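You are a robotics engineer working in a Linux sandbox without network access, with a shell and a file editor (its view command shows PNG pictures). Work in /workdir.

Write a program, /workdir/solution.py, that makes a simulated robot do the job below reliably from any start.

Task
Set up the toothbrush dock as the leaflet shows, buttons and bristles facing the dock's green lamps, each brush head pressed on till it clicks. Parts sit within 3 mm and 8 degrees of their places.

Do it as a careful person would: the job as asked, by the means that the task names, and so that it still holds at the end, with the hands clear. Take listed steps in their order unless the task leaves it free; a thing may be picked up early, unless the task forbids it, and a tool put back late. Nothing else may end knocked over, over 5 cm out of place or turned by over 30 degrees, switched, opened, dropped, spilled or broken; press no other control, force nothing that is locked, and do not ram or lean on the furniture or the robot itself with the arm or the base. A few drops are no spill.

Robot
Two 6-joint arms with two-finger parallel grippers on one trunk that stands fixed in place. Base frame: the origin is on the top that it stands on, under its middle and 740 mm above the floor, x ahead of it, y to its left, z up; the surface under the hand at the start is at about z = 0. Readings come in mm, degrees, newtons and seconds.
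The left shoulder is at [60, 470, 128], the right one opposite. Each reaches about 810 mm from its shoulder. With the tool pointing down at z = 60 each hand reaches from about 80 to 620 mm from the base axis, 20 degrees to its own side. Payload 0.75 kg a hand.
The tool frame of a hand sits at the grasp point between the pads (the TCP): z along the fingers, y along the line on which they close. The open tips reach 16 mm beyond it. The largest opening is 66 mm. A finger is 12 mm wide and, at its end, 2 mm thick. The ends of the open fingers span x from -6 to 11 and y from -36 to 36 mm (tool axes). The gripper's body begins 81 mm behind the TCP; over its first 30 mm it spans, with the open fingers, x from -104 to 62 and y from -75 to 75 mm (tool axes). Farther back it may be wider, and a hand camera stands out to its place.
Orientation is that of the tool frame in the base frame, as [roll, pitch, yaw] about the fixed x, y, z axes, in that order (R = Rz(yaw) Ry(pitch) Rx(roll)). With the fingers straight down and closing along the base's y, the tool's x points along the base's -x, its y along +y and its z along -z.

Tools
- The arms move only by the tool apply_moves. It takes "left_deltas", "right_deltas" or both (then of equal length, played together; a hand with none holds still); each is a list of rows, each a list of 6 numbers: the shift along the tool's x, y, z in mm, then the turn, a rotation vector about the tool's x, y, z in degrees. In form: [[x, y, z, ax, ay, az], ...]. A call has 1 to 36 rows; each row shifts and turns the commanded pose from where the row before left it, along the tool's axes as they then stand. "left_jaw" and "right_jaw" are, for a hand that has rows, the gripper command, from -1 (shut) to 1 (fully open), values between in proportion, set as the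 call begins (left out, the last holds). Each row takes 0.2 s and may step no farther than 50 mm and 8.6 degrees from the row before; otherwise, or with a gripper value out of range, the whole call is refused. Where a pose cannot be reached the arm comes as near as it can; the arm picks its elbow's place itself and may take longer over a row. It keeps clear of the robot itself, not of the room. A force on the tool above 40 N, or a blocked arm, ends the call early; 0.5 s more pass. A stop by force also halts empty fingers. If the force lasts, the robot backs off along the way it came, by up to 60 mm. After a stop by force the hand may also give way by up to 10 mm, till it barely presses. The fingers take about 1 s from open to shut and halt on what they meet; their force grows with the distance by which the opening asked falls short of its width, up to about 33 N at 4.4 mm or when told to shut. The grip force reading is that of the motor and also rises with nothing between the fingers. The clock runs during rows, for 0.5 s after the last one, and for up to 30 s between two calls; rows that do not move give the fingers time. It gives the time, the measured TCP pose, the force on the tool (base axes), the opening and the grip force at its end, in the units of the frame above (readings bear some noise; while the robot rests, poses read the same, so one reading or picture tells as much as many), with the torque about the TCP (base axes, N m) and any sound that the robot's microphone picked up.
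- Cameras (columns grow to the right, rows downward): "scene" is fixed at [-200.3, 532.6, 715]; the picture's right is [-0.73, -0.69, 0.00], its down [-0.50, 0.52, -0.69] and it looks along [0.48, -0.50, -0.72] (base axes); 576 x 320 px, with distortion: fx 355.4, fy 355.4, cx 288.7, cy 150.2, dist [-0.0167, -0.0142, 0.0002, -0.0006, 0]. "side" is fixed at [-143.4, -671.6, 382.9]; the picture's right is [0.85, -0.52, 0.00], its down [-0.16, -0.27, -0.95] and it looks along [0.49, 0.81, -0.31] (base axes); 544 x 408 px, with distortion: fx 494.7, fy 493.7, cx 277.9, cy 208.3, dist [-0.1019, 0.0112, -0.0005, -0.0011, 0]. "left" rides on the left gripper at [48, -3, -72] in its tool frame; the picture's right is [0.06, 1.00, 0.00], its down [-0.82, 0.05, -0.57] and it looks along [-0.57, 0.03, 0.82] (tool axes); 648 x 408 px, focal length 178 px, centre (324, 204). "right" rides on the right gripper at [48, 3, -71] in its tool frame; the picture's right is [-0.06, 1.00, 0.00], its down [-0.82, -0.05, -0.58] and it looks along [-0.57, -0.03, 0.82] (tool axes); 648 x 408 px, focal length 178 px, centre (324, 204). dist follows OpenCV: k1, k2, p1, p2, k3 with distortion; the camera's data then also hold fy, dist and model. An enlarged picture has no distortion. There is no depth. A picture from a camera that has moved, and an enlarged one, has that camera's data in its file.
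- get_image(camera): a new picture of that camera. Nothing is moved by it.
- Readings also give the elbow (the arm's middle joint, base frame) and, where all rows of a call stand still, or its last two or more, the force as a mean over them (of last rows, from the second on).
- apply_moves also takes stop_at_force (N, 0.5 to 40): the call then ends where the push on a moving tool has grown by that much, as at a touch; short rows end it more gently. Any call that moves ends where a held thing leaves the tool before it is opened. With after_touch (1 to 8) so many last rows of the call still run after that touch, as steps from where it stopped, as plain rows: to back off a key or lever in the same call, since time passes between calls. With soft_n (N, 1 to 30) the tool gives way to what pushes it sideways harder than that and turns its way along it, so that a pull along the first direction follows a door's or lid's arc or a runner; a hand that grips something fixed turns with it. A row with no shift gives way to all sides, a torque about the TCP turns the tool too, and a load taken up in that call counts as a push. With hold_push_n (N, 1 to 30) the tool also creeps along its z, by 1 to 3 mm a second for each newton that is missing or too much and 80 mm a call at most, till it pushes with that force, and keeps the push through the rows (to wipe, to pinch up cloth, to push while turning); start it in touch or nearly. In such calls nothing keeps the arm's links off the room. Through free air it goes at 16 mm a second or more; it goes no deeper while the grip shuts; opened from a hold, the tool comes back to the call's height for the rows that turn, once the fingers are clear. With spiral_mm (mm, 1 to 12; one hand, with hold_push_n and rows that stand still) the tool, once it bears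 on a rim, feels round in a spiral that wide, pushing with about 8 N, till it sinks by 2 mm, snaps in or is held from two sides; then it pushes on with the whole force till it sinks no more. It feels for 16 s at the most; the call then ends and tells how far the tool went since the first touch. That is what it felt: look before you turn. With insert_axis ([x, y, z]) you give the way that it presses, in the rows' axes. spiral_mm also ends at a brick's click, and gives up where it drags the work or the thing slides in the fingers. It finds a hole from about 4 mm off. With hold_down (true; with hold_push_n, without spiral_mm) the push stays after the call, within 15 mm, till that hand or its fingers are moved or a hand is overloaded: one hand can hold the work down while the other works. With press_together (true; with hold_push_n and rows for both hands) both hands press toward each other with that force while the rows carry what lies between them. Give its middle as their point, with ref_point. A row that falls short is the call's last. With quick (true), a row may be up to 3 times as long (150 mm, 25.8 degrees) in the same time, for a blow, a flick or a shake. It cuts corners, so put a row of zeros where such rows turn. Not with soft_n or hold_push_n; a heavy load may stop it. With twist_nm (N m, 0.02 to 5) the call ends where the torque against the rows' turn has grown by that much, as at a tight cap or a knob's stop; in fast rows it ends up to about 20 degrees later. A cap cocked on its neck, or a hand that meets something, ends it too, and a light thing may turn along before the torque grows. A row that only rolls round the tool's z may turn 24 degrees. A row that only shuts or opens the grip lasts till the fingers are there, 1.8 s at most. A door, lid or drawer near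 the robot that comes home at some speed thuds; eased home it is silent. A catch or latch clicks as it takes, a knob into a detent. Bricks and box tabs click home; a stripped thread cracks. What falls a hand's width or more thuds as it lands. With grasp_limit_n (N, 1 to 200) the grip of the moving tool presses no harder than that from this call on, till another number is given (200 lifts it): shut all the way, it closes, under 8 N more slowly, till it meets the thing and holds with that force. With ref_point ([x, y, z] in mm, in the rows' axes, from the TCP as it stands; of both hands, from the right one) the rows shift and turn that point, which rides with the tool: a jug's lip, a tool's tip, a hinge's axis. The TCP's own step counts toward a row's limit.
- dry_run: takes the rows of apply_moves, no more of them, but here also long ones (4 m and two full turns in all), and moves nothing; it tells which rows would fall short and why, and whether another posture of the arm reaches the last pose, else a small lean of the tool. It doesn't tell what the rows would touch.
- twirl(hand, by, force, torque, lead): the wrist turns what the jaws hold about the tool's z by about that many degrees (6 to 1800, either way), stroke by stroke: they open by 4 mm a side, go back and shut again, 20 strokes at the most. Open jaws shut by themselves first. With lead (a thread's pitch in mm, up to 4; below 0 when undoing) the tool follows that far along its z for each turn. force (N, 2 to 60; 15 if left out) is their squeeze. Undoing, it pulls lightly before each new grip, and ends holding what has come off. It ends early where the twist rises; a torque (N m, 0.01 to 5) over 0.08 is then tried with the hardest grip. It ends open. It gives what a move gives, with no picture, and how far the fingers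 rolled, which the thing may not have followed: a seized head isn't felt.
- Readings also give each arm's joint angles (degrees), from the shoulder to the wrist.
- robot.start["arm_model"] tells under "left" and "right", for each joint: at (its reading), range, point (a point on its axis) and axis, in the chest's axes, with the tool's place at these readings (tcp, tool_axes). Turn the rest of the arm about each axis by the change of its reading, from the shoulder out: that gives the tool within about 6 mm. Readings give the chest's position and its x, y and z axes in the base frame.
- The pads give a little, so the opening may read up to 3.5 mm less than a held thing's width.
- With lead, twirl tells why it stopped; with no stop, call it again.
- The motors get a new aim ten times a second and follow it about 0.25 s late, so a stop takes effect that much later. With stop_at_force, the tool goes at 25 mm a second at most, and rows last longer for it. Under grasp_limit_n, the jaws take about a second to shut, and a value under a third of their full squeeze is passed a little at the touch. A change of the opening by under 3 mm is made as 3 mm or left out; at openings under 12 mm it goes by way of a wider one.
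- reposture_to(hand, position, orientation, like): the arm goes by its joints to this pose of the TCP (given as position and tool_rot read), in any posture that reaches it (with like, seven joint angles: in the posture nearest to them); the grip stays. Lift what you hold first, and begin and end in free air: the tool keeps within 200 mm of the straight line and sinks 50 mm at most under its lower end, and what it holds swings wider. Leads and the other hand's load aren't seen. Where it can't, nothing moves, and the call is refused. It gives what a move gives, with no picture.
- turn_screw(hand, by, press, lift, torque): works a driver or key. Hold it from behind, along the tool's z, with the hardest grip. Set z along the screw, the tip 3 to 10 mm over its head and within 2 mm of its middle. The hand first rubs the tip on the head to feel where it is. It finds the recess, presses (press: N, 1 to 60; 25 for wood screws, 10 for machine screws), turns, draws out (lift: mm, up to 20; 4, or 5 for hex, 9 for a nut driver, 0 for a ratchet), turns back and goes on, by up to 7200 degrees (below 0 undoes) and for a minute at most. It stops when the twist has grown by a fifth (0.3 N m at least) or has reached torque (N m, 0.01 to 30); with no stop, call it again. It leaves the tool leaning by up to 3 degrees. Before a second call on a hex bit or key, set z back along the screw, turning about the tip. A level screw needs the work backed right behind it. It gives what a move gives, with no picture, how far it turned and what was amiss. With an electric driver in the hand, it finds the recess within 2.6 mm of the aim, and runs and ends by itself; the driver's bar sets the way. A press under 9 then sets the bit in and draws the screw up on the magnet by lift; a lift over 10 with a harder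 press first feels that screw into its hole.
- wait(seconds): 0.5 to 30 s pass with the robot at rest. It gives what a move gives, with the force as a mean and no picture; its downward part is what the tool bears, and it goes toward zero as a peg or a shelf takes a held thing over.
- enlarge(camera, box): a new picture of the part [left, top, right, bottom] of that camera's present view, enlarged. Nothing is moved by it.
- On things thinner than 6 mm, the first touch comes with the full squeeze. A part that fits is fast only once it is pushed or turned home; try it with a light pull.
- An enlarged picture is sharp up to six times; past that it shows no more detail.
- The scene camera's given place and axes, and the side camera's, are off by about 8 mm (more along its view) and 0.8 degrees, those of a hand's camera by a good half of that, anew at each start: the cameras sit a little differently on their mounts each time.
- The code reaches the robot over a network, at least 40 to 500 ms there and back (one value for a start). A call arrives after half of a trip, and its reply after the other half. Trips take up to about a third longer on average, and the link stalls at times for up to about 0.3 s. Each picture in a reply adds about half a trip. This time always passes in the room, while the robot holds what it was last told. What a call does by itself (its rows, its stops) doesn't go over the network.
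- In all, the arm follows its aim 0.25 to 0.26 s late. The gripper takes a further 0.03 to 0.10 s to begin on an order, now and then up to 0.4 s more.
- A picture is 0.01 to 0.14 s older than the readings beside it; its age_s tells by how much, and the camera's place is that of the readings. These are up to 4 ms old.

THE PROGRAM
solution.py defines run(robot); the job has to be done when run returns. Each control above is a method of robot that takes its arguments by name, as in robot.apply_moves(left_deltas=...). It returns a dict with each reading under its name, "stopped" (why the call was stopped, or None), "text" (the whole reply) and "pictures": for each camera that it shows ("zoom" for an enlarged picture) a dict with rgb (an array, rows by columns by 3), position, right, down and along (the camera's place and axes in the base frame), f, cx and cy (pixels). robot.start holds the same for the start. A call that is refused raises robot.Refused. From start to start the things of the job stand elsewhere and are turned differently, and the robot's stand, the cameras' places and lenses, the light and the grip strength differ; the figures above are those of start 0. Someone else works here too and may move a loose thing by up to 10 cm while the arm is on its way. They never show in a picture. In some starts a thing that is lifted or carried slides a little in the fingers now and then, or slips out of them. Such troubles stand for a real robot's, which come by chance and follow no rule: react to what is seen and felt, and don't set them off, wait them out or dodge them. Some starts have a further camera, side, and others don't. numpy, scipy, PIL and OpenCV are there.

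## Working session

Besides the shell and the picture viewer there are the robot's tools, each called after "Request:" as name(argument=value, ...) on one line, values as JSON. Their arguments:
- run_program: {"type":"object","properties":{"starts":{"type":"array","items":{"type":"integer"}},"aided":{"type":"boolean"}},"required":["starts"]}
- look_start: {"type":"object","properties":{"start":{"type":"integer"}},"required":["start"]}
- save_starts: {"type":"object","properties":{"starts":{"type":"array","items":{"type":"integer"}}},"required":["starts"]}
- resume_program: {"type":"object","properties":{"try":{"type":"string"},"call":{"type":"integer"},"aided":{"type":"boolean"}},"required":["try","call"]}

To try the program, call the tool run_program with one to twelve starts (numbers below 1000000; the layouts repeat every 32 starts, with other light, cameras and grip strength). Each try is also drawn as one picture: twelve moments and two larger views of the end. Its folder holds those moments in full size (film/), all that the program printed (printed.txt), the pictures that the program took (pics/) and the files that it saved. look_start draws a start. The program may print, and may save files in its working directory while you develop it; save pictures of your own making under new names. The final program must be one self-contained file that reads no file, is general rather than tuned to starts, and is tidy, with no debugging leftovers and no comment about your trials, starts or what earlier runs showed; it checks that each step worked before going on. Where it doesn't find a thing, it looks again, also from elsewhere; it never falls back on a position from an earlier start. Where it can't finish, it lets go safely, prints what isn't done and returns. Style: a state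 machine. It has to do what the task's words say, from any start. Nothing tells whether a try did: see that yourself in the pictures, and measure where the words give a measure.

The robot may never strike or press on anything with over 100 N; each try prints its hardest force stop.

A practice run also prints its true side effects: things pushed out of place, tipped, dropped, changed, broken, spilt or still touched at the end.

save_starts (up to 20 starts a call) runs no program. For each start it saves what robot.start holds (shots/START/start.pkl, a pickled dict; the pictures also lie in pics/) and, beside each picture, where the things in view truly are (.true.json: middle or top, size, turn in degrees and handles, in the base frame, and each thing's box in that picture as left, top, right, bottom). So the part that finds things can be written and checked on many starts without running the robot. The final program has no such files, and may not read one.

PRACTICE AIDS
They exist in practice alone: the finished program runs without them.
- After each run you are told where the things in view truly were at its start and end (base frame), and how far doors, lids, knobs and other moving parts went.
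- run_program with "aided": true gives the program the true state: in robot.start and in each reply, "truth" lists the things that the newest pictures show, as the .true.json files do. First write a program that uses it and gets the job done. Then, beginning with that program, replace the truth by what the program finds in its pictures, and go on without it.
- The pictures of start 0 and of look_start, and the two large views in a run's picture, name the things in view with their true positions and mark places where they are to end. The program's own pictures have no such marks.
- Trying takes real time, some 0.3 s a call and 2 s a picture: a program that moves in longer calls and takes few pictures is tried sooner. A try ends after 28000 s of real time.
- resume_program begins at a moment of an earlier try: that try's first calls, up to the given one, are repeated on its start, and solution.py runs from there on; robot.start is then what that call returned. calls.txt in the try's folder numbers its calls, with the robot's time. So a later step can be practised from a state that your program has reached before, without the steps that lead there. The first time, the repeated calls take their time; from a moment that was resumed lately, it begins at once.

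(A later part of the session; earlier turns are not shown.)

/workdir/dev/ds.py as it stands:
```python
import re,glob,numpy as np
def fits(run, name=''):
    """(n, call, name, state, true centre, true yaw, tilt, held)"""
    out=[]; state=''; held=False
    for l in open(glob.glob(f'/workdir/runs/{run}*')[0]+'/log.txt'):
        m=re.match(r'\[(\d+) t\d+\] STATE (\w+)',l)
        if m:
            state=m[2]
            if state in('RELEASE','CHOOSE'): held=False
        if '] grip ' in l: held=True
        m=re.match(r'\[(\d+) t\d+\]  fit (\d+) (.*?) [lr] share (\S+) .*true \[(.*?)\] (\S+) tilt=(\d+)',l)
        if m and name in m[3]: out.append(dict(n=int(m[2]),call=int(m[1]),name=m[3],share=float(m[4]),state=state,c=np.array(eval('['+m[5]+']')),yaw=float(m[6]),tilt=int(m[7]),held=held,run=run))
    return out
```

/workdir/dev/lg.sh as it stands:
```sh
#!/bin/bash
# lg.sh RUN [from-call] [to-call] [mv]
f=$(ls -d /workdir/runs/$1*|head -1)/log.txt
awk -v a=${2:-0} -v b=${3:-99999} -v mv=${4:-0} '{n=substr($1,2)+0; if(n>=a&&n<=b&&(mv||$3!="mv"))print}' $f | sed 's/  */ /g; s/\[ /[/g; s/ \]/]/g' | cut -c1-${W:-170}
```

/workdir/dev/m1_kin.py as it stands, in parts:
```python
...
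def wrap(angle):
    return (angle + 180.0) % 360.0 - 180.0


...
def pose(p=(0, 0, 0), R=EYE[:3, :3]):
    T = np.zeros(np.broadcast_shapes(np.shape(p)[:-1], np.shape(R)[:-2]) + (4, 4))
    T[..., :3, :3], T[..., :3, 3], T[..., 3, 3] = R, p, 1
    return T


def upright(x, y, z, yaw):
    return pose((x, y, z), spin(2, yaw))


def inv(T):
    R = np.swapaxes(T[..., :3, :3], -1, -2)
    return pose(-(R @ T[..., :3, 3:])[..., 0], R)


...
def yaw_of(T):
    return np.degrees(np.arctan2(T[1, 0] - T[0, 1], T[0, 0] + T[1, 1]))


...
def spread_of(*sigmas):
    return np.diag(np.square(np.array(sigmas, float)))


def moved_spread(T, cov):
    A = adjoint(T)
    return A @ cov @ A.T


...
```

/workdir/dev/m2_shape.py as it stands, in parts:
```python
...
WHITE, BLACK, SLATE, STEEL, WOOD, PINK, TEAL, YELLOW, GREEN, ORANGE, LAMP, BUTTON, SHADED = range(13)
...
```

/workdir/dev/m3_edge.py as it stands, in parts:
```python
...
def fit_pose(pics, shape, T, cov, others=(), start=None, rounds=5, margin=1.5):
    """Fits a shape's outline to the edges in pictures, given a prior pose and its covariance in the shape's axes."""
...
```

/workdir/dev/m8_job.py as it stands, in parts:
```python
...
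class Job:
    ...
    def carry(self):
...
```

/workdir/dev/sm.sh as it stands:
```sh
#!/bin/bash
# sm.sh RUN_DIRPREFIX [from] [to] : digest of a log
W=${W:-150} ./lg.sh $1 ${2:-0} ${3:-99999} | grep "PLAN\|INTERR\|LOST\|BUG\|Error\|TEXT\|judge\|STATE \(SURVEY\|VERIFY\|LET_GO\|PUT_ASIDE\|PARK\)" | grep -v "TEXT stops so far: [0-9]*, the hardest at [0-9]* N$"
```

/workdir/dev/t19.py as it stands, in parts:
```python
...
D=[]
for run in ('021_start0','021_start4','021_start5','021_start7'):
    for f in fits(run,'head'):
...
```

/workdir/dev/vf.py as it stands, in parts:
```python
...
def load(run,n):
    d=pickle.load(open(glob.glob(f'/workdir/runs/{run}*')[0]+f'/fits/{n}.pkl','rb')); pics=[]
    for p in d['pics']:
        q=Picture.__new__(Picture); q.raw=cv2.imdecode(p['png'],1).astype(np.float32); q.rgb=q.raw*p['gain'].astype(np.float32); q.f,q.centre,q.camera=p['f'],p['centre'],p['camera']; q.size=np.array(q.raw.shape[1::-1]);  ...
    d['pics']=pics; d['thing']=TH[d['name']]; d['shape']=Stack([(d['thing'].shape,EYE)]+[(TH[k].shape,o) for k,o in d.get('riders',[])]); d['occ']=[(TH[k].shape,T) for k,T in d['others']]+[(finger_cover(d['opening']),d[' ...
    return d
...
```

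```bash
cd /workdir/dev; for r in 0 4; do echo == $r; W=140 ./sm.sh 022_start$r | sed 's/real.*//'; done
```

```text
== 0
[17 t27] STATE SURVEY 
[77 t156] PLAN drip tray left cost 14.7 lean 10 q [-73. 1. 134. -8. 53. -35.] spot None
[103 t198] judge drip tray [0.82 0.34 -0.07 0.27 0.16 -0.02] True 0.0
[103 t198] PLAN black handle left cost 2.6 lean 0 q [-19. -14. 125. -1. 69. 38.] spot None
[134 t251] judge black handle [1.63 0.69 -3.92 -0.85 0.01 0.08] True 0.08
[134 t251] PLAN pink handle left cost 2.8 lean 0 q [-42. -5. 115. -0. 69. -91.] spot None
[166 t296] judge pink handle [-0.25 -0.45 0.27 -0.2 0.08 0.15] True 0.15
[166 t296] PLAN teal handle left cost 3.7 lean 0 q [-32. -10. 121. -0. 69. 5.] spot None
[193 t340] judge teal handle [0.18 -0.12 0.87 -0.05 -0.09 -0.64] True -0.64
[193 t340] PLAN green ring right cost 5.1 lean 20 q [66. -12. 151. -29. 35. 90.] spot None
[219 t381] judge green ring [0.48 -0.35 0.13 -0.27 -0.16 159.74] True 0.0
[219 t381] PLAN yellow ring right cost 12.6 lean 35 q [68. 12. 126. 44. 56. -130.] spot None
[252 t424] judge yellow ring [0.51 0.28 -0.05 -0.14 0.07 0.18] True 0.0
[252 t424] PLAN orange ring right cost 7.6 lean 20 q [75. 25. 98. 26. 55. 81.] spot None
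[260 t439] TEXT stopped in row 6 (right hand): the held thing left the tool; the commanded pose is now the measured one
[260 t439] INTERRUPTED stopped in row 6 (right hand): the held thing left the tool; the commanded pose is now the measured one
[262 t444] STATE SURVEY orange ring 
[278 t470] PLAN orange ring right cost 7.9 lean 20 q [75. 29. 92. 23. 64. 65.] spot None
[304 t506] judge orange ring [0.03 0.18 0.34 -0.39 0.3 29.76] True 0.0
[304 t506] PLAN brush head 1 left cost 5.5 lean 20 q [-68. 48. 54. 7. 60. 159.] spot None
[340 t570] TEXT heard: snap
[345 t575] judge brush head 1 [-0.02 0.45 0.73 0.02 0.07 -0.79] True 0.0
[345 t575] PLAN brush head 2 left cost 8.9 lean 28 q [-70. 51. 50. -0. 52. -0.] spot None
[376 t629] TEXT heard: snap
[381 t634] judge brush head 2 [-0.28 -0.26 -0.63 -0.05 -0.05 -0.78] True 0.0
[381 t634] PLAN brush head 3 right cost 4.8 lean 20 q [49. -5. 137. 17. 28. 148.] spot None
[415 t690] TEXT heard: snap
[420 t696] judge brush head 3 [-0.55 0.07 0.4 -0.04 -0.68 0.24] True 0.0
[420 t696] STATE VERIFY 
[424 t704] judge drip tray [1. 0.26 0.08 -0.55 0.18 0.09] True 0.0
[438 t733] judge black handle [-1.89 0.03 0.21 0.22 0.74 6.3] False 5.9
[454 t776] judge brush head 2 [0.41 1. -2.26 -0.41 -0.58 -1.26] True 0.0
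[455 t776] judge pink handle [-1.13 0.58 1.78 0.43 0.57 0.97] True 0.34
[467 t807] judge teal handle [0.76 -1.05 0.2 -0.35 -0.36 -9.76] False -9.64
[467 t807] PLAN black handle left cost 25.2 lean 35 q [-73. 14. 94. 37. 63. -81.] spot None
[468 t813] INTERRUPTED there is no free way
[468 t813] PLAN black handle left cost 37.2 lean 35 q [-73. 14. 94. 37. 63. -81.] spot None
[468 t813] INTERRUPTED there is no free way
[468 t813] PLAN black handle left cost 49.2 lean 35 q [-73. 14. 94. 37. 63. -81.] spot None
[468 t813] INTERRUPTED there is no free way
[468 t813] PLAN black handle left cost 57.0 lean 47 q [-74. 6. 112. 55. 42. 97.] spot [450. 245. 0. -0. -0. -120.]
[497 t881] judge brush head 1 [1.2 -0.24 1.11 -0.18 -0.09 -1.54] True 0.0
[498 t881] judge black handle [-1.26 -0.21 -0.88 0.14 0.14 -4.58] True -5.35
[498 t881] PLAN teal handle right cost 14.1 lean 28 q [54. 30. 65. 30. 81. -86.] spot None
[524 t934] judge brush head 3 [-0.15 -0.63 -0.13 -0.52 0.03 0.8] True 0.0
[525 t934] judge teal handle [0.6 0.63 0.37 0.36 -0.07 9.46] False 9.86
[525 t934] PLAN teal handle right cost 13.6 lean 28 q [71. 17. 86. -18. 53. 43.] spot None
[526 t940] INTERRUPTED there is no free way
[526 t940] PLAN teal handle right cost 14.2 lean 28 q [54. 29. 66. 30. 79. -86.] spot None
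[559 t1015] judge teal handle [0.86 -0.97 0.4 -0.41 -0.36 -0.56] True -0.16
[559 t1015] STATE VERIFY 
[563 t1024] judge drip tray [0.94 0.11 0.33 -0.66 0.28 0.12] True 0.0
[578 t1056] judge brush head 1 [1.2 -0.23 0.83 -0.14 -0.18 -2.11] True 0.0
[579 t1056] judge black handle [-1.49 -0.13 -1.09 0.15 0.24 -4.08] True -5.14
[595 t1099] judge brush head 2 [0.11 0.89 -2.52 -0.49 -0.52 -1.29] True 0.0
[596 t1099] judge pink handle [-0.7 -0.27 2.17 0.38 0.53 1.48] True 0.84
[608 t1132] judge teal handle [0.8 -1.01 0.25 -0.46 -0.36 -0.61] True -0.21
[608 t1132] STATE PARK 
== 4
[16 t22] STATE SURVEY 
[76 t138] PLAN drip tray left cost 22.1 lean 28 q [-75. 28. 98. -11. 78. -24.] spot None
[103 t183] judge drip tray [-0.89 0.13 0.35 0.26 0.22 -179.64] True 0.0
[103 t183] PLAN black handle left cost 2.5 lean 0 q [-15. -21. 132. 1. 68. 48.] spot None
[133 t229] judge black handle [1.44 0.28 -3.1 -0.8 -0.28 -3.18] True -3.18
[133 t229] PLAN pink handle left cost 5.5 lean 10 q [-55. -18. 129. 13. 68. -92.] spot None
[164 t283] judge pink handle [-0.26 -0.42 0.6 -0.22 0.24 -0.29] True -0.29
[164 t283] PLAN teal handle left cost 2.9 lean 0 q [-31. -21. 131. 2. 68. 21.] spot None
[199 t335] judge teal handle [-0.14 -0.21 0.03 -0.23 0.22 -1.04] True -1.04
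[199 t335] PLAN green ring right cost 5.4 lean 20 q [68. 13. 120. -13. 64. -27.] spot None
[214 t367] INTERRUPTED the way is out of reach
[215 t369] INTERRUPTED the part can't be placed as it is held
[215 t369] STATE PUT_ASIDE green ring 
[226 t387] PLAN green ring left cost 2.7 lean 10 q [-71. 55. 42. -6. 75. -130.] spot None
[265 t447] judge green ring [0.61 -0.3 0.76 0.13 0.04 -20.05] True 0.0
[265 t447] PLAN yellow ring right cost 8.5 lean 28 q [62. 21. 108. 18. 72. -149.] spot None
[297 t493] judge yellow ring [0.51 -0.06 -0.2 -0. -0. 80.17] True 0.0
[297 t493] PLAN orange ring left cost 3.2 lean 10 q [-72. 41. 69. -9. 68. -89.] spot None
[322 t532] judge orange ring [0.41 -0.21 -0.09 0.02 -0.04 179.99] True 0.0
[322 t532] PLAN brush head 1 left cost 9.3 lean 28 q [-69. 55. 42. 13. 56. 156.] spot None
[375 t619] TEXT heard: snap
[380 t625] judge brush head 1 [0.32 -0.11 0.77 -0.53 0.34 0.1] True 0.0
[380 t625] PLAN brush head 2 right cost 12.5 lean 35 q [34. 27. 96. 26. 80. 41.] spot None
[390 t642] LOST brush head 2
[391 t646] STATE SURVEY brush head 2 
[411 t673] PLAN brush head 2 right cost 12.5 lean 35 q [35. 26. 97. 26. 80. -140.] spot None
[414 t680] LOST brush head 2
[415 t684] STATE SURVEY brush head 2 
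[435 t714] PLAN brush head 2 right cost 13.0 lean 35 q [39. 32. 87. 18. 89. 29.] spot None
[443 t724] LOST brush head 2
[444 t728] STATE SURVEY brush head 2 
[464 t756] PLAN brush head 2 right cost 14.9 lean 0 q [50. 14. 109. -2. 56. 25.] spot [240. -105. 0. 0. 0. 60.]
[482 t788] PLAN brush head 2 left cost 4.8 lean 20 q [-67. 48. 55. -16. 64. -122.] spot None
[497 t823] INTERRUPTED the part can't be placed as it is held
[498 t826] STATE PUT_ASIDE brush head 2 
[511 t852] PLAN brush head 2 left cost 6.1 lean 20 q [-44. 14. 114. 4. 30. -7.] spot None
[543 t899] TEXT heard: snap
[548 t904] judge brush head 2 [-0.21 -0.26 -1.36 -0.23 -0.53 0.3] True 0.0
[548 t904] PLAN brush head 3 right cost 11.4 lean 1 q [48. 4. 123. -2. 51. -107.] spot [275. -35. 0. 0. 0. 90.]
[568 t943] PLAN brush head 3 left cost 1.3 lean 0 q [-68. 46. 56. 2. 76. 22.] spot None
[602 t997] TEXT heard: snap
[607 t1003] judge brush head 3 [0.17 0.3 -0.16 -0.19 0.26 0.96] True 0.0
[607 t1003] STATE VERIFY 
[610 t1008] judge drip tray [-0.77 -0.07 0.56 -0.12 -0.66 -179.71] True 0.0
[615 t1013] judge brush head 1 [0.59 -1.07 0.56 -0.45 -0.68 -70.28] True 0.0
[616 t1013] judge black handle [-1.94 -0.89 -0.59 0.44 0.41 67.67] False 32.53
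[620 t1024] judge brush head 2 [0.53 -0.75 -0.01 -0.49 -0.32 -0.55] True 0.0
[621 t1024] judge pink handle [-0.35 0.7 -0.06 0.3 0.36 0.34] True 0.07
[624 t1033] judge brush head 3 [0.01 -0.78 0.12 -0.43 0.17 -0.09] True 0.0
[625 t1033] judge teal handle [-0.09 0.33 -0.19 0.24 0.18 -0.8] True -0.85
[625 t1033] STATE VERIFY 
[628 t1039] judge drip tray [-0.79 -0.64 1.03 -1.05 -2.16 -179.39] True 0.0
[631 t1043] judge brush head 2 [0.24 -0.47 -0.41 -0.59 -0.38 -1.05] True 0.0
[632 t1043] judge pink handle [-0.3 0.68 0.28 0.38 0.44 0.84] True 0.31
[635 t1051] judge brush head 3 [-0.07 -0.59 0.06 -0.45 0.14 -0.57] True 0.0
[636 t1051] judge teal handle [-0.03 0.34 -0.3 0.28 0.22 -0.28] True -0.56
[636 t1051] STATE PARK 
```

```bash
cd /workdir/dev; cat > fl.sh <<'E'
#!/bin/bash
# fl.sh RUN from to [grep] : short list of fits
W=260 ./lg.sh $1 $2 $3 | grep -v "settle\|survey\|resid\|errors" | grep "${4:-.}" | sed 's/foot_top_z.*//; s/real.*//; s/toothbrush//; s/miss //; s/share //; s/brush head/head/; s/ t[0-9]*\]/]/' | python3 -c "
import sys,re
for l in sys.stdin: print(re.sub(r'(-?\d+\.\d)\d+(?=[ \]])(?=[^\[]*\])',r'\1',l.rstrip()).replace('.0,',',')[:${WW:-150}])"
E
chmod +x fl.sh; ./fl.sh 022_start0 424 467 "fit\|judge"; ./fl.sh 022_start4 610 616;  ./fl.sh 022_start4 380 445 "head 2"
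```

```text
[424] fit 184 dock l 1.00 n 159 0.20 sur 0.8 f 632 moved [-0.1 -0.2 -0.0 0.4 0.0 0.0] true [295, 64, 21.0] -103 tilt=0
[424] judge drip tray [1. 0.2 0.0 -0.5 0.1 0.0] True 0.0
[426] fit 185 black handle l 0.72 n 156 0.84 sur 2.2 f 795 moved [1.6 4.5 0.3 1.6 -0.3 1.1] true [300, 63, 116.0] -102 tilt=0
[428] fit 186 black handle l 0.77 n 204 0.56 sur 2.0 f 856 moved [-1.1 -3.9 0.3 -1.5 0.3 -0.6] true [300, 63, 116.0] -102 tilt=0
[431] fit 187 black handle r 0.79 n 50 0.62 sur 0.7 f 178 moved [-0.2 -3.4 0.0 -0.1 -0.3 0.1] true [300, 63, 116.0] -102 tilt=0
[433] fit 188 black handle r 0.66 n 197 0.56 sur 1.1 f 506 moved [-0.7 4.9 -0.2 0.6 0.5 0.6] true [300, 63, 116.0] -102 tilt=0
[433] fit 189 black handle r 0.66 n 196 0.56 sur 0.7 f 506 moved [-0.0 0.0 0.1 0.0 0.0 -3.8] true [300, 63, 116.0] -102 tilt=0
[436] fit 190 black handle l 0.67 n 213 0.62 sur 1.3 f 464 moved [-1.1 0.3 -0.8 0.2 0.5 4.4] true [300, 63, 116.0] -102 tilt=0
[436] fit 191 black handle l 0.69 n 219 0.63 sur 0.1 f 464 moved [0.0 0.0 0.0 0.0 -0.0 0.0] true [300, 63, 116.0] -102 tilt=0
[437] fit 192 head 1 l 0.53 n 51 0.47 sur 1.2 f 897 moved [-0.0 -0.4 -0.1 -0.0 0.0 -4.6] true [298, 63, 215.0] -104 tilt=0
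[437] fit 193 head 1 l 0.49 n 48 0.30 sur 0.7 f 897 moved [-0.0 -0.4 -0.0 -0.0 0.1 -5.4] true [298, 63, 215.0] -104 tilt=0
[438] fit 194 dock l 1.00 n 171 0.14 sur 0.6 f 453 moved [0.1 0.1 -0.5 0.1 0.1 0.0] true [295, 64, 21.0] -103 tilt=0
[438] judge black handle [-1.8 0.0 0.2 0.2 0.7 6.3] False 5.9
[440] fit 195 pink handle l 0.88 n 199 0.54 sur 0.3 f 810 moved [0.6 -0.3 -0.2 -0.1 -0.1 -0.1] true [314, 121, 116.0] -103 tilt=0
[442] fit 196 pink handle l 0.93 n 256 0.51 sur 1.9 f 473 moved [-0.5 -0.6 -0.5 -0.3 0.2 0.1] true [314, 121, 116.0] -103 tilt=0
[445] fit 197 pink handle r 0.87 n 260 0.50 sur 0.4 f 577 moved [0.0 1.2 0.6 -0.0 0.2 0.6] true [314, 121, 116.0] -103 tilt=0
[448] fit 198 pink handle r 0.90 n 268 0.44 sur 1.1 f 500 moved [-0.5 0.6 1.4 0.9 0.0 -0.5] true [314, 121, 116.0] -103 tilt=0
[448] fit 199 pink handle r 0.91 n 269 0.44 sur 0.6 f 500 moved [-0. 0.0 0.1 0.0 0.0 -3.8] true [314, 121, 116.0] -103 tilt=0
[451] fit 200 pink handle l 0.85 n 206 0.41 sur 0.9 f 799 moved [1.1 -0.9 -1.2 -0.4 -0.5 -0.3] true [314, 121, 116.0] -103 tilt=0
[453] fit 201 pink handle l 0.91 n 250 0.49 sur 0.7 f 479 moved [-0.7 -0.8 -1.1 -0.3 0.2 0.0] true [314, 121, 116.0] -103 tilt=0
[454] fit 202 head 2 l 0.95 n 101 0.48 sur 0.7 f 827 moved [0.3 1.0 -0.4 0.0 -0.0 -0.4] true [312, 122, 215.0] -103 tilt=0
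[454] judge head 2 [0.4 1. -2.2 -0.4 -0.5 -1.2] True 0.0
[455] fit 203 dock l 1.00 n 104 0.16 sur 0.1 f 420 moved [0.1 -0.2 0.0 0.0 -0.0 -0.0] true [295, 64, 21.0] -103 tilt=0
[455] judge pink handle [-1.1 0.5 1.7 0.4 0.5 0.9] True 0.34
[457] fit 204 teal handle l 0.81 n 197 0.58 sur 1.6 f 787 moved [0.8 -0.9 -1.2 -0.0 -0.2 -0.6] true [286, 4, 116.0] -103 tilt=0
[460] fit 205 teal handle l 0.89 n 262 0.44 sur 0.5 f 373 moved [0.1 0.5 1.3 0.1 -0.0 0.5] true [286, 4, 116.0] -103 tilt=0
[463] fit 206 teal handle r 0.78 n 216 0.65 sur 0.6 f 422 moved [0.4 -0.0 -1.2 -0.3 -0.3 -0.5] true [286, 4, 116.0] -103 tilt=0
[465] fit 207 teal handle r 0.84 n 56 0.28 sur 0.4 f 178 moved [-0.7 -0.6 1. -0.1 0.0 0.6] true [286, 4, 116.0] -103 tilt=0
[465] fit 208 teal handle r 0.83 n 54 0.30 sur 0.9 f 178 moved [0.1 -0.2 0.2 0.0 -0.0 -5.] true [286, 4, 116.0] -103 tilt=0
[466] fit 209 head 3 r 0.00 n 0 9.00 sur 0.0 f 178 moved [0. 0. 0. 0. 0. 0.] true [285, 5, 215.0] -103 tilt=0
[466] fit 210 head 3 r 0.00 n 0 9.00 sur 0.0 f 178 moved [0. 0. 0. 0. 0. 0.] true [285, 5, 215.0] -103 tilt=0
[467] fit 211 dock r 1.00 n 66 0.08 sur 0.2 f 410 moved [-0.2 -0. 0.0 0. -0.0 -0.0] true [295, 64, 21.0] -103 tilt=0
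[467] judge teal handle [0.7 -1.0 0.2 -0.3 -0.3 -9.7] False -9.64
[610] fit 248 dock l 0.99 n 164 0.25 sur 1.0 f 718 moved [0.5 2.0 0.3 0.2 -0. -0.0] true [324, 74, 21.0] 155 tilt=0
[610] judge drip tray [-0.7 -0.0 0.5 -0.1 -0.6 -179.7] True 0.0
[612] fit 249 black handle l 0.73 n 185 0.57 sur 0.7 f 596 moved [-0.5 1.0 0.3 0.1 0.4 1.8] true [322, 70, 116.0] 155 tilt=0
[614] fit 250 black handle l 0.89 n 254 0.56 sur 0.9 f 722 moved [-1.6 -1.4 -0.8 -0.1 0.5 -1.5] true [322, 70, 116.0] 155 tilt=0
[614] fit 251 black handle l 0.70 n 212 0.65 sur 2.2 f 722 moved [0.1 0.1 -0.1 0.0 -0.0 -13.2] true [322, 70, 116.0] 155 tilt=0
[615] fit 252 head 1 l 0.69 n 64 0.47 sur 0.8 f 1071 moved [0.5 -0.9 -0.0 0.0 -0.1 -2.3] true [323, 72, 215.0] 152 tilt=0
[615] fit 253 head 1 l 0.95 n 106 0.47 sur 2.3 f 1071 moved [0.5 -1.0 -0.0 -0.0 -0.1 -70.3] true [323, 72, 215.0] 152 tilt=0
[615] judge head 1 [0.5 -1.0 0.5 -0.4 -0.6 -70.2] True 0.0
[616] fit 254 dock l 1.00 n 170 0.14 sur 0.6 f 703 moved [0.0 -1.6 -0.0 -0.0 0.0 -0.0] true [324, 74, 21.0] 155 tilt=0
[616] judge black handle [-1.9 -0.8 -0.5 0.4 0.4 67.6] False 32.53
[380] PLAN head 2 right cost 12.5 lean 35 q [34. 27. 96. 26. 80. 41.] spot None
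[380] STATE PICK head 2
[383] fit 165 head 2 r 1.00 n 60 0.64 sur 2.0 f 1071 moved [-3.2 -4.2 0.7 0.3 0.4 1.6] true [310, -185, 50.0] -117 tilt=0
[389] fit 166 head 2 r 0.55 n 40 0.79 sur 0.8 f 607 moved [0.3 -0.4 -0.2 0.1 0.3 0.0] true [310, -185, 50.0] -117 tilt=0
[389] fit 167 head 2 r 0.53 n 39 0.80 sur 0.8 f 607 moved [0.3 -0.4 -0.2 0.1 0.3 0.0] true [310, -185, 50.0] -117 tilt=0
[390] fit 168 head 2 r 0.51 n 37 0.82 sur 0.8 f 607 moved [0.3 -0.4 -0.2 0.1 0.4 0.0] true [310, -185, 50.0] -117 tilt=0
[390] fit 169 head 2 r 0.48 n 12 0.46 sur 2.3 f 607 moved [0.8 11.8 0.2 -0.1 0.0 0.4] true [310, -185, 50.0] -117 tilt=0
[390] LOST head 2
[390] STATE RECOVER head 2
[391] STATE SURVEY head 2
[409] fit 171 head 2 r 0.99 n 73 0.36 sur 0.5 f 821 moved [4.1 2.8 0.6 -0.0 -0.0 -1.5] true [310, -185, 50.0] -117 tilt=0
[411] STATE CHOOSE head 2
[411] PLAN head 2 right cost 12.5 lean 35 q [35. 26. 97. 26. 80. -140.] spot None
[411] STATE PICK head 2
[413] fit 173 head 2 r 0.63 n 66 0.55 sur 1.1 f 527 moved [-1.7 2.4 -0.5 -0.0 0.2 -0.0] true [310, -185, 50.0] -117 tilt=0
[413] fit 174 head 2 r 0.62 n 64 0.52 sur 0.8 f 527 moved [-1.7 2.6 -0.4 0.0 0.2 -0.0] true [310, -185, 50.0] -117 tilt=0
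[414] fit 175 head 2 r 0.60 n 62 0.53 sur 0.8 f 527 moved [-1.8 2.6 -0.3 0.0 0.2 0.0] true [310, -185, 50.0] -117 tilt=0
[414] fit 176 head 2 r 0.59 n 61 0.48 sur 0.6 f 527 moved [-1.8 2.7 -0.3 0.0 0.2 0.0] true [310, -185, 50.0] -117 tilt=0
[414] LOST head 2
[414] STATE RECOVER head 2
[415] STATE SURVEY head 2
[433] fit 178 head 2 r 0.97 n 59 0.53 sur 0.3 f 832 moved [-0.5 0.2 0.5 -0.0 -0.0 -0.1] true [310, -185, 50.0] -117 tilt=0
[435] STATE CHOOSE head 2
[435] PLAN head 2 right cost 13.0 lean 35 q [39. 32. 87. 18. 89. 29.] spot None
[435] STATE PICK head 2
[437] fit 180 head 2 r 1.00 n 58 0.68 sur 1.1 f 1071 moved [-0.3 0.6 0.9 0.2 0.1 -0.0] true [310, -185, 50.0] -117 tilt=0
[442] fit 181 head 2 r 0.51 n 35 0.77 sur 0.4 f 553 moved [0.1 -0.0 0.1 0.0 0.1 -0.3] true [310, -185, 50.0] -117 tilt=0
[442] fit 182 head 2 r 0.50 n 34 0.71 sur 0.3 f 553 moved [0.1 -0.0 0.1 0.0 0.1 -0.3] true [310, -185, 50.0] -117 tilt=0
[443] fit 183 head 2 r 0.48 n 34 0.69 sur 0.2 f 553 moved [0.3 -0.1 0.1 0.0 0.0 -0.4] true [310, -185, 50.0] -117 tilt=0
[443] fit 184 head 2 r 0.47 n 33 0.64 sur 1.0 f 553 moved [0.3 -0.1 0.1 0.0 0.0 -0.4] true [310, -185, 50.0] -117 tilt=0
[443] LOST head 2
[443] STATE RECOVER head 2
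[444] STATE SURVEY head 2
```

```bash
cd /workdir/dev; python3 vf.py 022_start0 186 191 192 199 208 && cp /tmp/a.png /tmp/b.png && python3 vf.py 022_start4 250 251 166 173 181 252 && python3 -c "
import cv2,numpy as np
cv2.imwrite('/tmp/a.png',np.vstack([cv2.imread('/tmp/b.png'),cv2.imread('/tmp/a.png')]))" && echo ok
```

```text
ok
```

View /tmp/a.png

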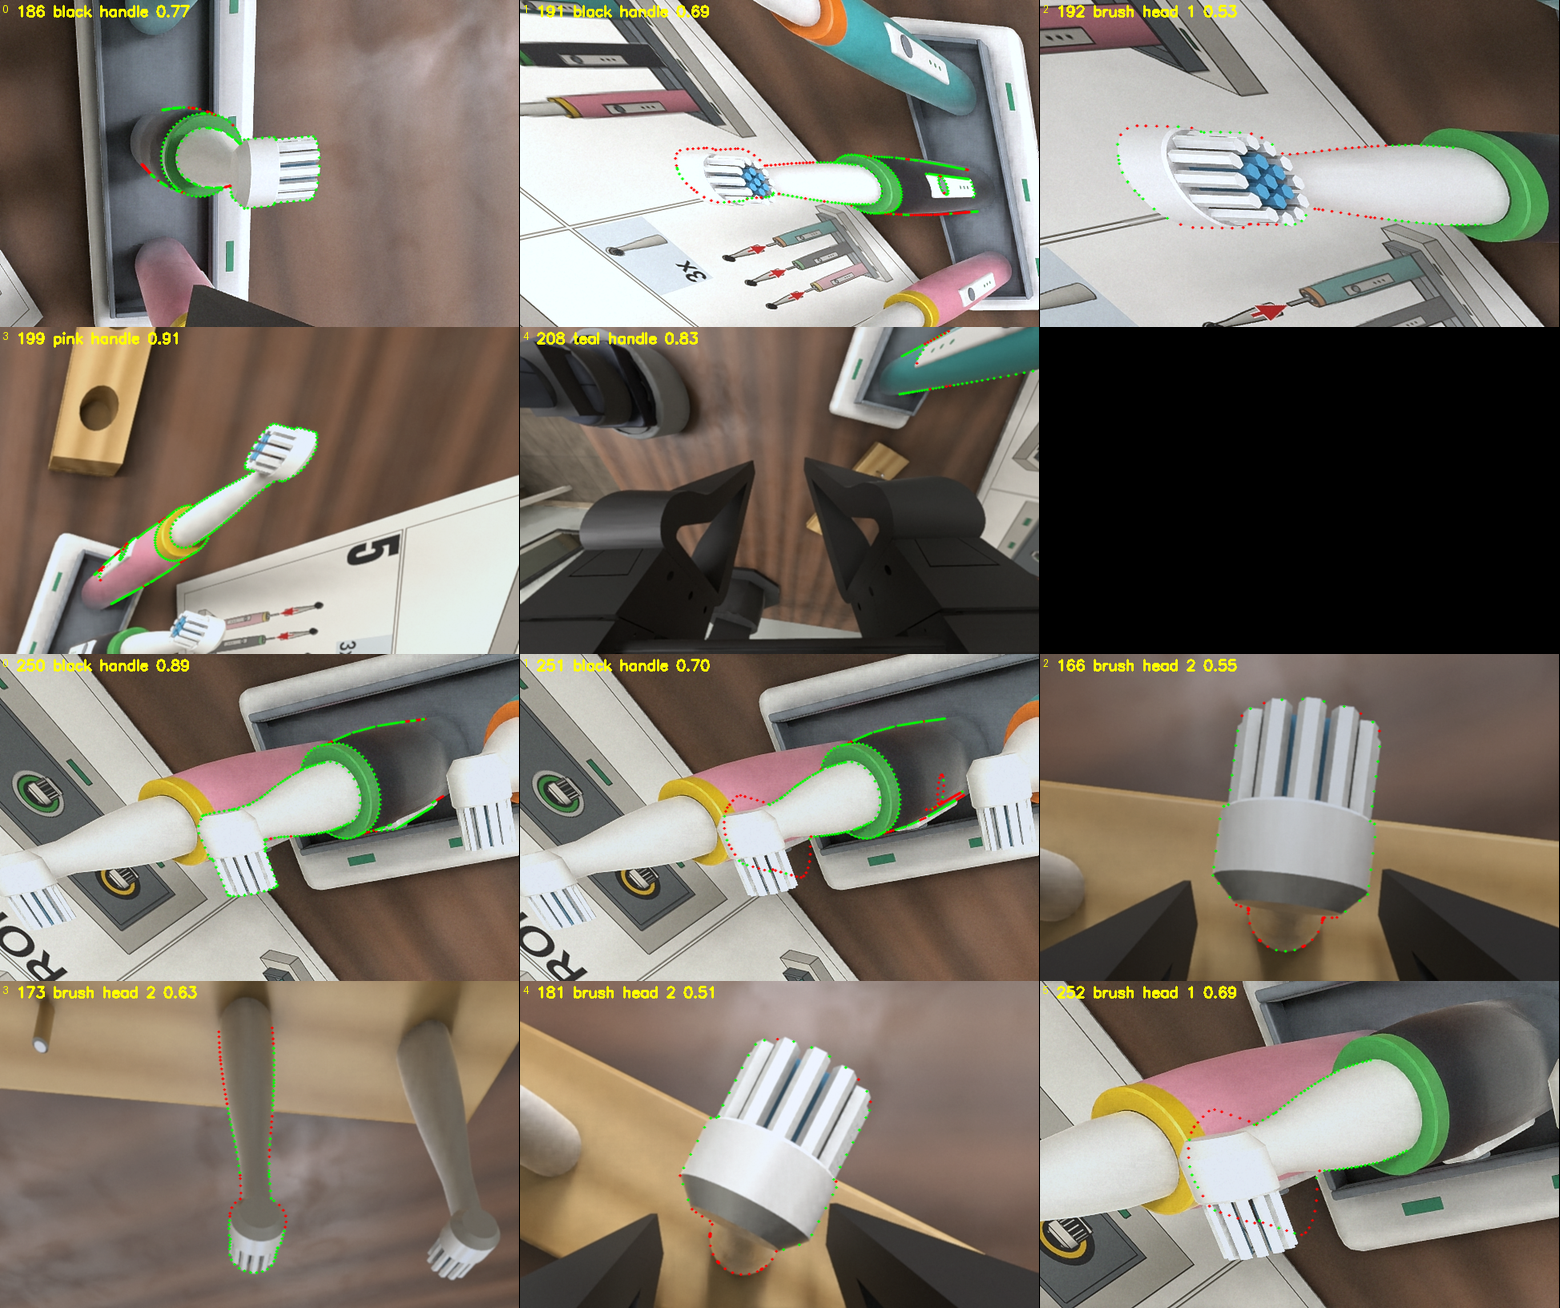

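```bash
cd /workdir/dev; cat > t20.py <<'E'
import sys,copy
from vf import *
from ds import fits
D=[]
for run in ('021_start0','021_start4','021_start5','021_start7','022_start0','022_start4','022_start5','022_start7'):
    last=None
    for f in fits(run,'handle'):
        if 'block' in f['name'] or f['held'] or f['tilt'] or f['share']<0.55 or f['c'][2] not in (93,116) or f['call']==last: continue
        last=f['call']; d=load(run,f['n'])
        if d.get('riders'): continue
        d['z']={93:5,116:28}[f['c'][2]]; d['f']=f
        T=upright(*d['fit'][:2,3],d['z'],f['yaw']); e=carry(inv(T),d['pics'][0].camera[:3,3])
        d['az']=np.degrees(np.arctan2(e[0],-e[1])); d['el']=np.degrees(np.arctan2(e[2]-80,np.hypot(*e[:2]))); d['T0']=T
        if abs(d['az'])<65 and abs(d['fit'][2,3]-d['z'])<7: D.append(d)
pickle.dump([{k:v for k,v in d.items() if k not in()} for d in D if 'black' in d['name']],open('black.pkl','wb'))
print(len(D))
def run(d,shape):
    T=d['T0']@upright(0,0,0,4*(-1)**d['f']['n'])
    f=fit_pose(d['pics'],shape,T,spread_of(2,2,.9,.5,.5,6),d['occ'])
    return wrap(yaw_of(f.T)-d['f']['yaw']),np.sqrt(np.linalg.inv(f.info+np.linalg.inv(spread_of(2,2,.9,.5,.5,60)))[5,5]),f.share
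def cut(shape,z):
    s=copy.copy(shape); s.skin=s.skin[s.skin[:,2]>z]; s.edges=s.edges[(s.edges[:,2]>z)|(s.edges[:,13]!=BLACK)]; return s
for col in ('pink','teal'):
    R=np.array([run(d,d['thing'].shape) for d in D if col in d['name']]); print(col,len(R),'rms',np.sqrt((R[:,0]**2).mean()).round(2),'max',np.abs(R[:,0]).max().round(1),'sig',np.percentile(R[:,1],[10,50,90]))
for d in D:
    if 'black' in d['name']:
        print(d['f']['run'],d['f']['n'],d['f']['state'][:4],f"az {d['az']:.0f} el {d['el']:.0f}",*[np.array(run(d,s)).round(1) for s in (d['thing'].shape,cut(d['thing'].shape,100),cut(d['thing'].shape,130))])
E
python3 t20.py
```

```text
130
pink 43 rms 1.22 max 3.1 sig [0.52 1.26 1.57]
teal 45 rms 1.18 max 5.8 sig [0.57 1.   1.48]
021_start0 15 SURV az -45 el 60 [-1.3  1.3  0.7] [-1.   1.5  0.9] [-1.3  1.6  1. ]
021_start0 38 PICK az -23 el 78 [-0.9  0.7  0.7] [-0.7  0.8  0.9] [-0.5  0.9  0.9]
021_start0 39 PICK az -25 el 69 [-1.2  1.   0.7] [-1.2  1.1  0.9] [-1.4  1.2  0.9]
021_start0 40 PICK az -24 el 69 [-1.   1.   0.8] [-0.9  1.1  1. ] [-0.7  1.2  1. ]
021_start0 41 PICK az -24 el 69 [-1.1  1.   0.7] [-1.   1.1  1. ] [-1.1  1.2  1. ]
021_start0 49 CHEC az -29 el 78 [-0.5  0.8  0.7] [-0.5  0.9  0.9] [-0.5  1.   0.9]
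021_start0 155 VERI az -31 el 61 [2.2 0.8 0.6] [-0.8  1.   0.8] [-1.   1.5  0.9]
021_start5 13 SURV az 53 el 54 [0.5 1.3 0.8] [0.4 1.4 0.9] [-0.1  1.6  1. ]
021_start5 32 PICK az -11 el 77 [-0.   0.6  0.7] [0.1 0.7 0.8] [0.  0.9 0.9]
021_start5 33 PICK az -10 el 69 [-0.2  0.7  0.8] [-0.2  0.8  1. ] [-0.2  1.   1. ]
021_start5 39 CHEC az -10 el 77 [0.2 0.5 0.8] [0.3 0.7 0.9] [0.2 0.8 0.9]
021_start7 33 PICK az 57 el 79 [-0.4  1.4  0.7] [-0.5  1.4  0.8] [-0.9  1.4  0.9]
021_start7 34 PICK az 61 el 70 [1.6 2.4 0.7] [1.4 2.4 0.9] [1.2 2.5 0.9]
021_start7 169 SURV az -17 el 54 [2.  0.8 0.7] [1.8 1.  0.8] [1.2 1.3 0.8]
021_start7 185 SURV az -56 el 83 [-1.3  3.2  0.5] [-0.5  1.7  0.9] [-0.1  2.   0.9]
021_start7 192 PICK az -33 el 79 [1.4 1.1 0.6] [1.6 1.  0.8] [0.6 1.3 0.8]
021_start7 193 PICK az -34 el 70 [0.9 1.3 0.7] [0.9 1.4 0.9] [0.1 1.7 0.9]
021_start7 199 CHEC az -38 el 79 [1.1 1.2 0.7] [0.6 1.3 0.8] [-0.3  1.5  0.8]
022_start0 13 SURV az 17 el 65 [-0.7  0.6  0.7] [-0.8  0.7  0.9] [-0.7  0.9  1. ]
022_start0 36 PICK az -23 el 78 [-0.8  0.7  0.7] [-0.6  0.8  0.9] [-0.2  1.   0.9]
022_start0 37 PICK az -24 el 69 [-1.2  1.   0.7] [-1.1  1.   0.9] [-1.3  1.2  1. ]
022_start0 49 CHEC az -25 el 78 [-0.9  0.8  0.6] [-0.9  0.8  0.8] [-1.1  1.   0.9]
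022_start0 50 CHEC az -30 el 61 [-1.4  0.9  0.8] [-0.9  1.2  0.9] [-0.9  1.4  0.9]
022_start4 13 SURV az 40 el 68 [1.  1.2 0.8] [0.7 1.2 1. ] [0.6 1.4 0.9]
022_start4 36 PICK az -12 el 78 [0.7 0.6 0.6] [0.7 0.7 0.9] [0.7 0.9 0.9]
022_start4 37 PICK az -11 el 69 [0.8 0.8 0.8] [0.7 0.9 0.9] [0.7 1.1 0.9]
022_start4 38 PICK az -12 el 69 [0.9 0.8 0.8] [1.  0.9 1. ] [1.3 1.1 0.9]
022_start4 47 CHEC az -14 el 78 [0.5 0.5 0.8] [0.5 0.7 0.9] [0.3 0.9 0.9]
022_start4 48 CHEC az 6 el 65 [-0.4  0.6  0.8] [-0.   0.8  0.9] [-0.7  1.1  0.9]
022_start4 109 CHEC az 18 el 82 [-7.1  1.5  0.7] [-0.4  1.7  0.8] [-1.1  1.9  0.9]
022_start5 13 SURV az 34 el 64 [0.2 0.9 0.8] [-0.1  1.1  1. ] [0.  1.4 1. ]
022_start5 38 PICK az -13 el 78 [-0.2  0.6  0.7] [-0.1  0.7  0.8] [-0.1  0.9  0.9]
022_start5 39 PICK az -12 el 68 [-0.1  0.7  0.8] [-0.1  0.8  1. ] [-0.2  1.   1. ]
022_start5 40 PICK az -12 el 69 [0.2 0.7 0.8] [0.3 0.8 0.9] [0.5 1.  0.9]
022_start5 52 CHEC az -7 el 76 [0.4 0.5 0.8] [0.5 0.7 0.9] [0.5 0.8 0.9]
022_start5 53 CHEC az 21 el 69 [-0.5  0.6  0.9] [-0.6  0.9  0.9] [-0.7  1.1  0.9]
022_start7 13 SURV az 35 el 53 [0.9 0.8 0.8] [1.  1.1 0.9] [0.4 1.3 0.9]
022_start7 38 PICK az -25 el 80 [0.3 0.9 0.7] [0.4 1.  0.9] [0.3 1.2 0.9]
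022_start7 39 PICK az -24 el 70 [-0.7  1.1  0.7] [-0.6  1.1  0.9] [-0.8  1.3  0.9]
022_start7 51 CHEC az -22 el 77 [1.  0.7 0.7] [1.2 0.9 0.8] [1.1 1.  0.8]
022_start7 52 CHEC az 42 el 75 [1.  1.2 0.8] [1.1 1.2 0.9] [1.4 1.4 0.9]
022_start7 55 CHEC az -44 el 55 [0.3 1.3 0.8] [1.1 1.6 0.9] [0.3 1.7 0.9]
```

```bash
cd /workdir/dev; cat > t21.py <<'E'
import sys,copy
from vf import *
from ds import fits
def cut(shape,z):
    s=copy.copy(shape); s.skin=s.skin[s.skin[:,2]>z]; s.edges=s.edges[(s.edges[:,2]>z)|(s.edges[:,13]!=BLACK)]; return s
for run in ('021_start0','021_start4','021_start5','021_start7','022_start0','022_start4','022_start5','022_start7'):
    last=None; k=0
    for f in fits(run,'black handle'):
        if not f['held'] or f['tilt'] or f['call']==last or f['c'][2]==116 or k>1: continue
        last=f['call']; d=load(run,f['n']); k+=1
        if d.get('riders'): continue
        out=[]
        T=upright(*carry(d['fit'],(0,0,110))[:2],d['fit'][2,3],f['yaw'])
        for z in (-1,60,80,100):
            g=fit_pose(d['pics'],cut(d['thing'].shape,z),T,moved_spread(pose((0,0,110)),spread_of(1.5,1.5,1.5,1.5,1.5,2)),d['occ'])
            out.append(np.r_[(g.T[:2,3]-carry(g.T,(0,0,110))[:2]),g.share].round(1))
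        print(run,f['n'],*out)
E
python3 t21.py
```

```text
021_start0 42 [0.3 0.5 0.6] [0.3 0.5 0.8] [0.3 0.5 0.9] [0.3 0.5 0.9]
021_start0 47 [-0.5  0.4  0.6] [-0.5  0.3  0.7] [-0.5  0.3  0.8] [-0.5  0.3  0.8]
021_start4 40 [ 0.8 -1.   0.8] [ 0.9 -0.8  0.9] [ 0.8 -0.9  0.9] [ 0.6 -1.   0.8]
021_start4 43 [1.1 0.5 0.7] [ 0.1 -1.7  0.8] [ 0.8 -0.8  0.8] [1.5 1.  0.9]
021_start5 37 [ 0.4 -0.   0.8] [0.3 0.1 0.8] [0.4 0.1 0.9] [ 0.3 -0.   0.9]
021_start7 35 [-0.1 -0.2  0.6] [-0.1 -0.2  0.7] [-0.1 -0.3  0.8] [-0.1 -0.3  0.8]
021_start7 38 [ 0.  -0.4  0.6] [-0.6 -0.3  0.7] [-0.3 -0.3  0.7] [ 0.1 -0.2  0.8]
022_start0 38 [-1.7  1.6  0.6] [-0.7  0.9  0.8] [-0.7  0.9  0.8] [-0.7  0.9  0.9]
022_start0 43 [-0.2  0.2  0.6] [-0.2  0.1  0.7] [-0.2  0.2  0.8] [-0.2  0.2  0.8]
022_start4 44 [0.5 0.4 0.8] [0.4 0.3 0.9] [0.4 0.3 0.9] [0.3 0.4 0.9]
022_start5 46 [0.1 0.  0.8] [0.2 0.1 0.9] [0.2 0.1 0.9] [ 0.1 -0.   0.9]
022_start5 49 [ 0.2 -0.1  0.8] [ 0.2 -0.   0.8] [ 0.2 -0.   0.9] [ 0.2 -0.1  0.9]
```

```bash
cd /workdir/dev; W=170 ./sm.sh 022_start5 190 | sed 's/real.*//'; W=140 ./sm.sh 022_start7 | sed 's/real.*//' | grep -v "True\|snap"
```

```text
[197 t383] judge teal handle [-0.16 0.32 -1.83 -0.73 -0.15 -0.63] True -0.63
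[197 t383] PLAN green ring right cost 8.4 lean 28 q [25. 43. 70. 12. 93. -151.] spot None
[220 t424] LOST black handle
[221 t428] STATE SURVEY green ring 
[349 t687] STATE PUT_ASIDE green ring 
[359 t705] STATE VERIFY 
[359 t705] STATE PARK 
[16 t24] STATE SURVEY 
[80 t167] PLAN drip tray left cost 12.7 lean 9 q [-72. 16. 111. -7. 58. -25.] spot None
[110 t212] PLAN black handle left cost 2.6 lean 0 q [3. -4. 115. -1. 67. 45.] spot None
[155 t311] PLAN pink handle left cost 2.8 lean 0 q [-17. 3. 106. -1. 69. -80.] spot None
[198 t403] PLAN teal handle left cost 3.2 lean 0 q [-9. -2. 111. -1. 68. 14.] spot None
[245 t494] judge teal handle [1.97 -9.79 11.22 0.29 0.23 179.9] False 0.0
[245 t494] PLAN teal handle left cost 3.7 lean 10 q [-39. 16. 81. 4. 72. -33.] spot None
[290 t599] judge teal handle [-0.28 0.51 -0.96 0.02 0.47 176.52] False 176.52
[290 t599] PLAN teal handle left cost 3.9 lean 0 q [-37. 21. 77. -1. 80. -26.] spot None
[332 t680] PLAN green ring right cost 12.3 lean 0 q [26. 20. 106. -2. 56. 0.] spot [240. -35. 0. 0. 0. 0.]
[336 t691] LOST green ring
[337 t695] STATE SURVEY green ring 
[353 t718] PLAN green ring right cost 12.3 lean 0 q [37. 10. 120. -2. 51. -29.] spot [240. -35. 0. 0. 0. 0.]
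[374 t752] PLAN green ring left cost 1.9 lean 0 q [-71. 43. 64. -1. 70. -99.] spot None
[401 t795] PLAN yellow ring left cost 1.7 lean 0 q [-63. 39. 72. -1. 67. -1.] spot None
[427 t834] PLAN orange ring right cost 12.1 lean 0 q [29. 36. 77. -2. 69. 3.] spot [240. 0. 0. 0. 0. 0.]
[447 t868] PLAN orange ring left cost 1.7 lean 0 q [-69. 36. 76. -1. 65. -97.] spot None
[472 t908] PLAN brush head 1 right cost 11.5 lean 0 q [44. 17. 105. -2. 61. 123.] spot [240. 0. 0. 0. 0. 30.]
[493 t946] PLAN brush head 1 left cost 1.3 lean 0 q [-69. 35. 76. -1. 67. -96.] spot None
[537 t1014] PLAN brush head 2 left cost 8.1 lean 28 q [-62. 51. 48. -14. 53. -150.] spot None
[577 t1080] PLAN brush head 3 left cost 3.9 lean 10 q [-63. 52. 43. -4. 73. -166.] spot None
[587 t1100] LOST brush head 3
[588 t1104] STATE SURVEY brush head 3 
[605 t1128] PLAN brush head 3 left cost 4.9 lean 20 q [-60. 45. 57. -15. 60. -137.] spot None
[649 t1202] STATE VERIFY 
[664 t1227] STATE PARK 
```

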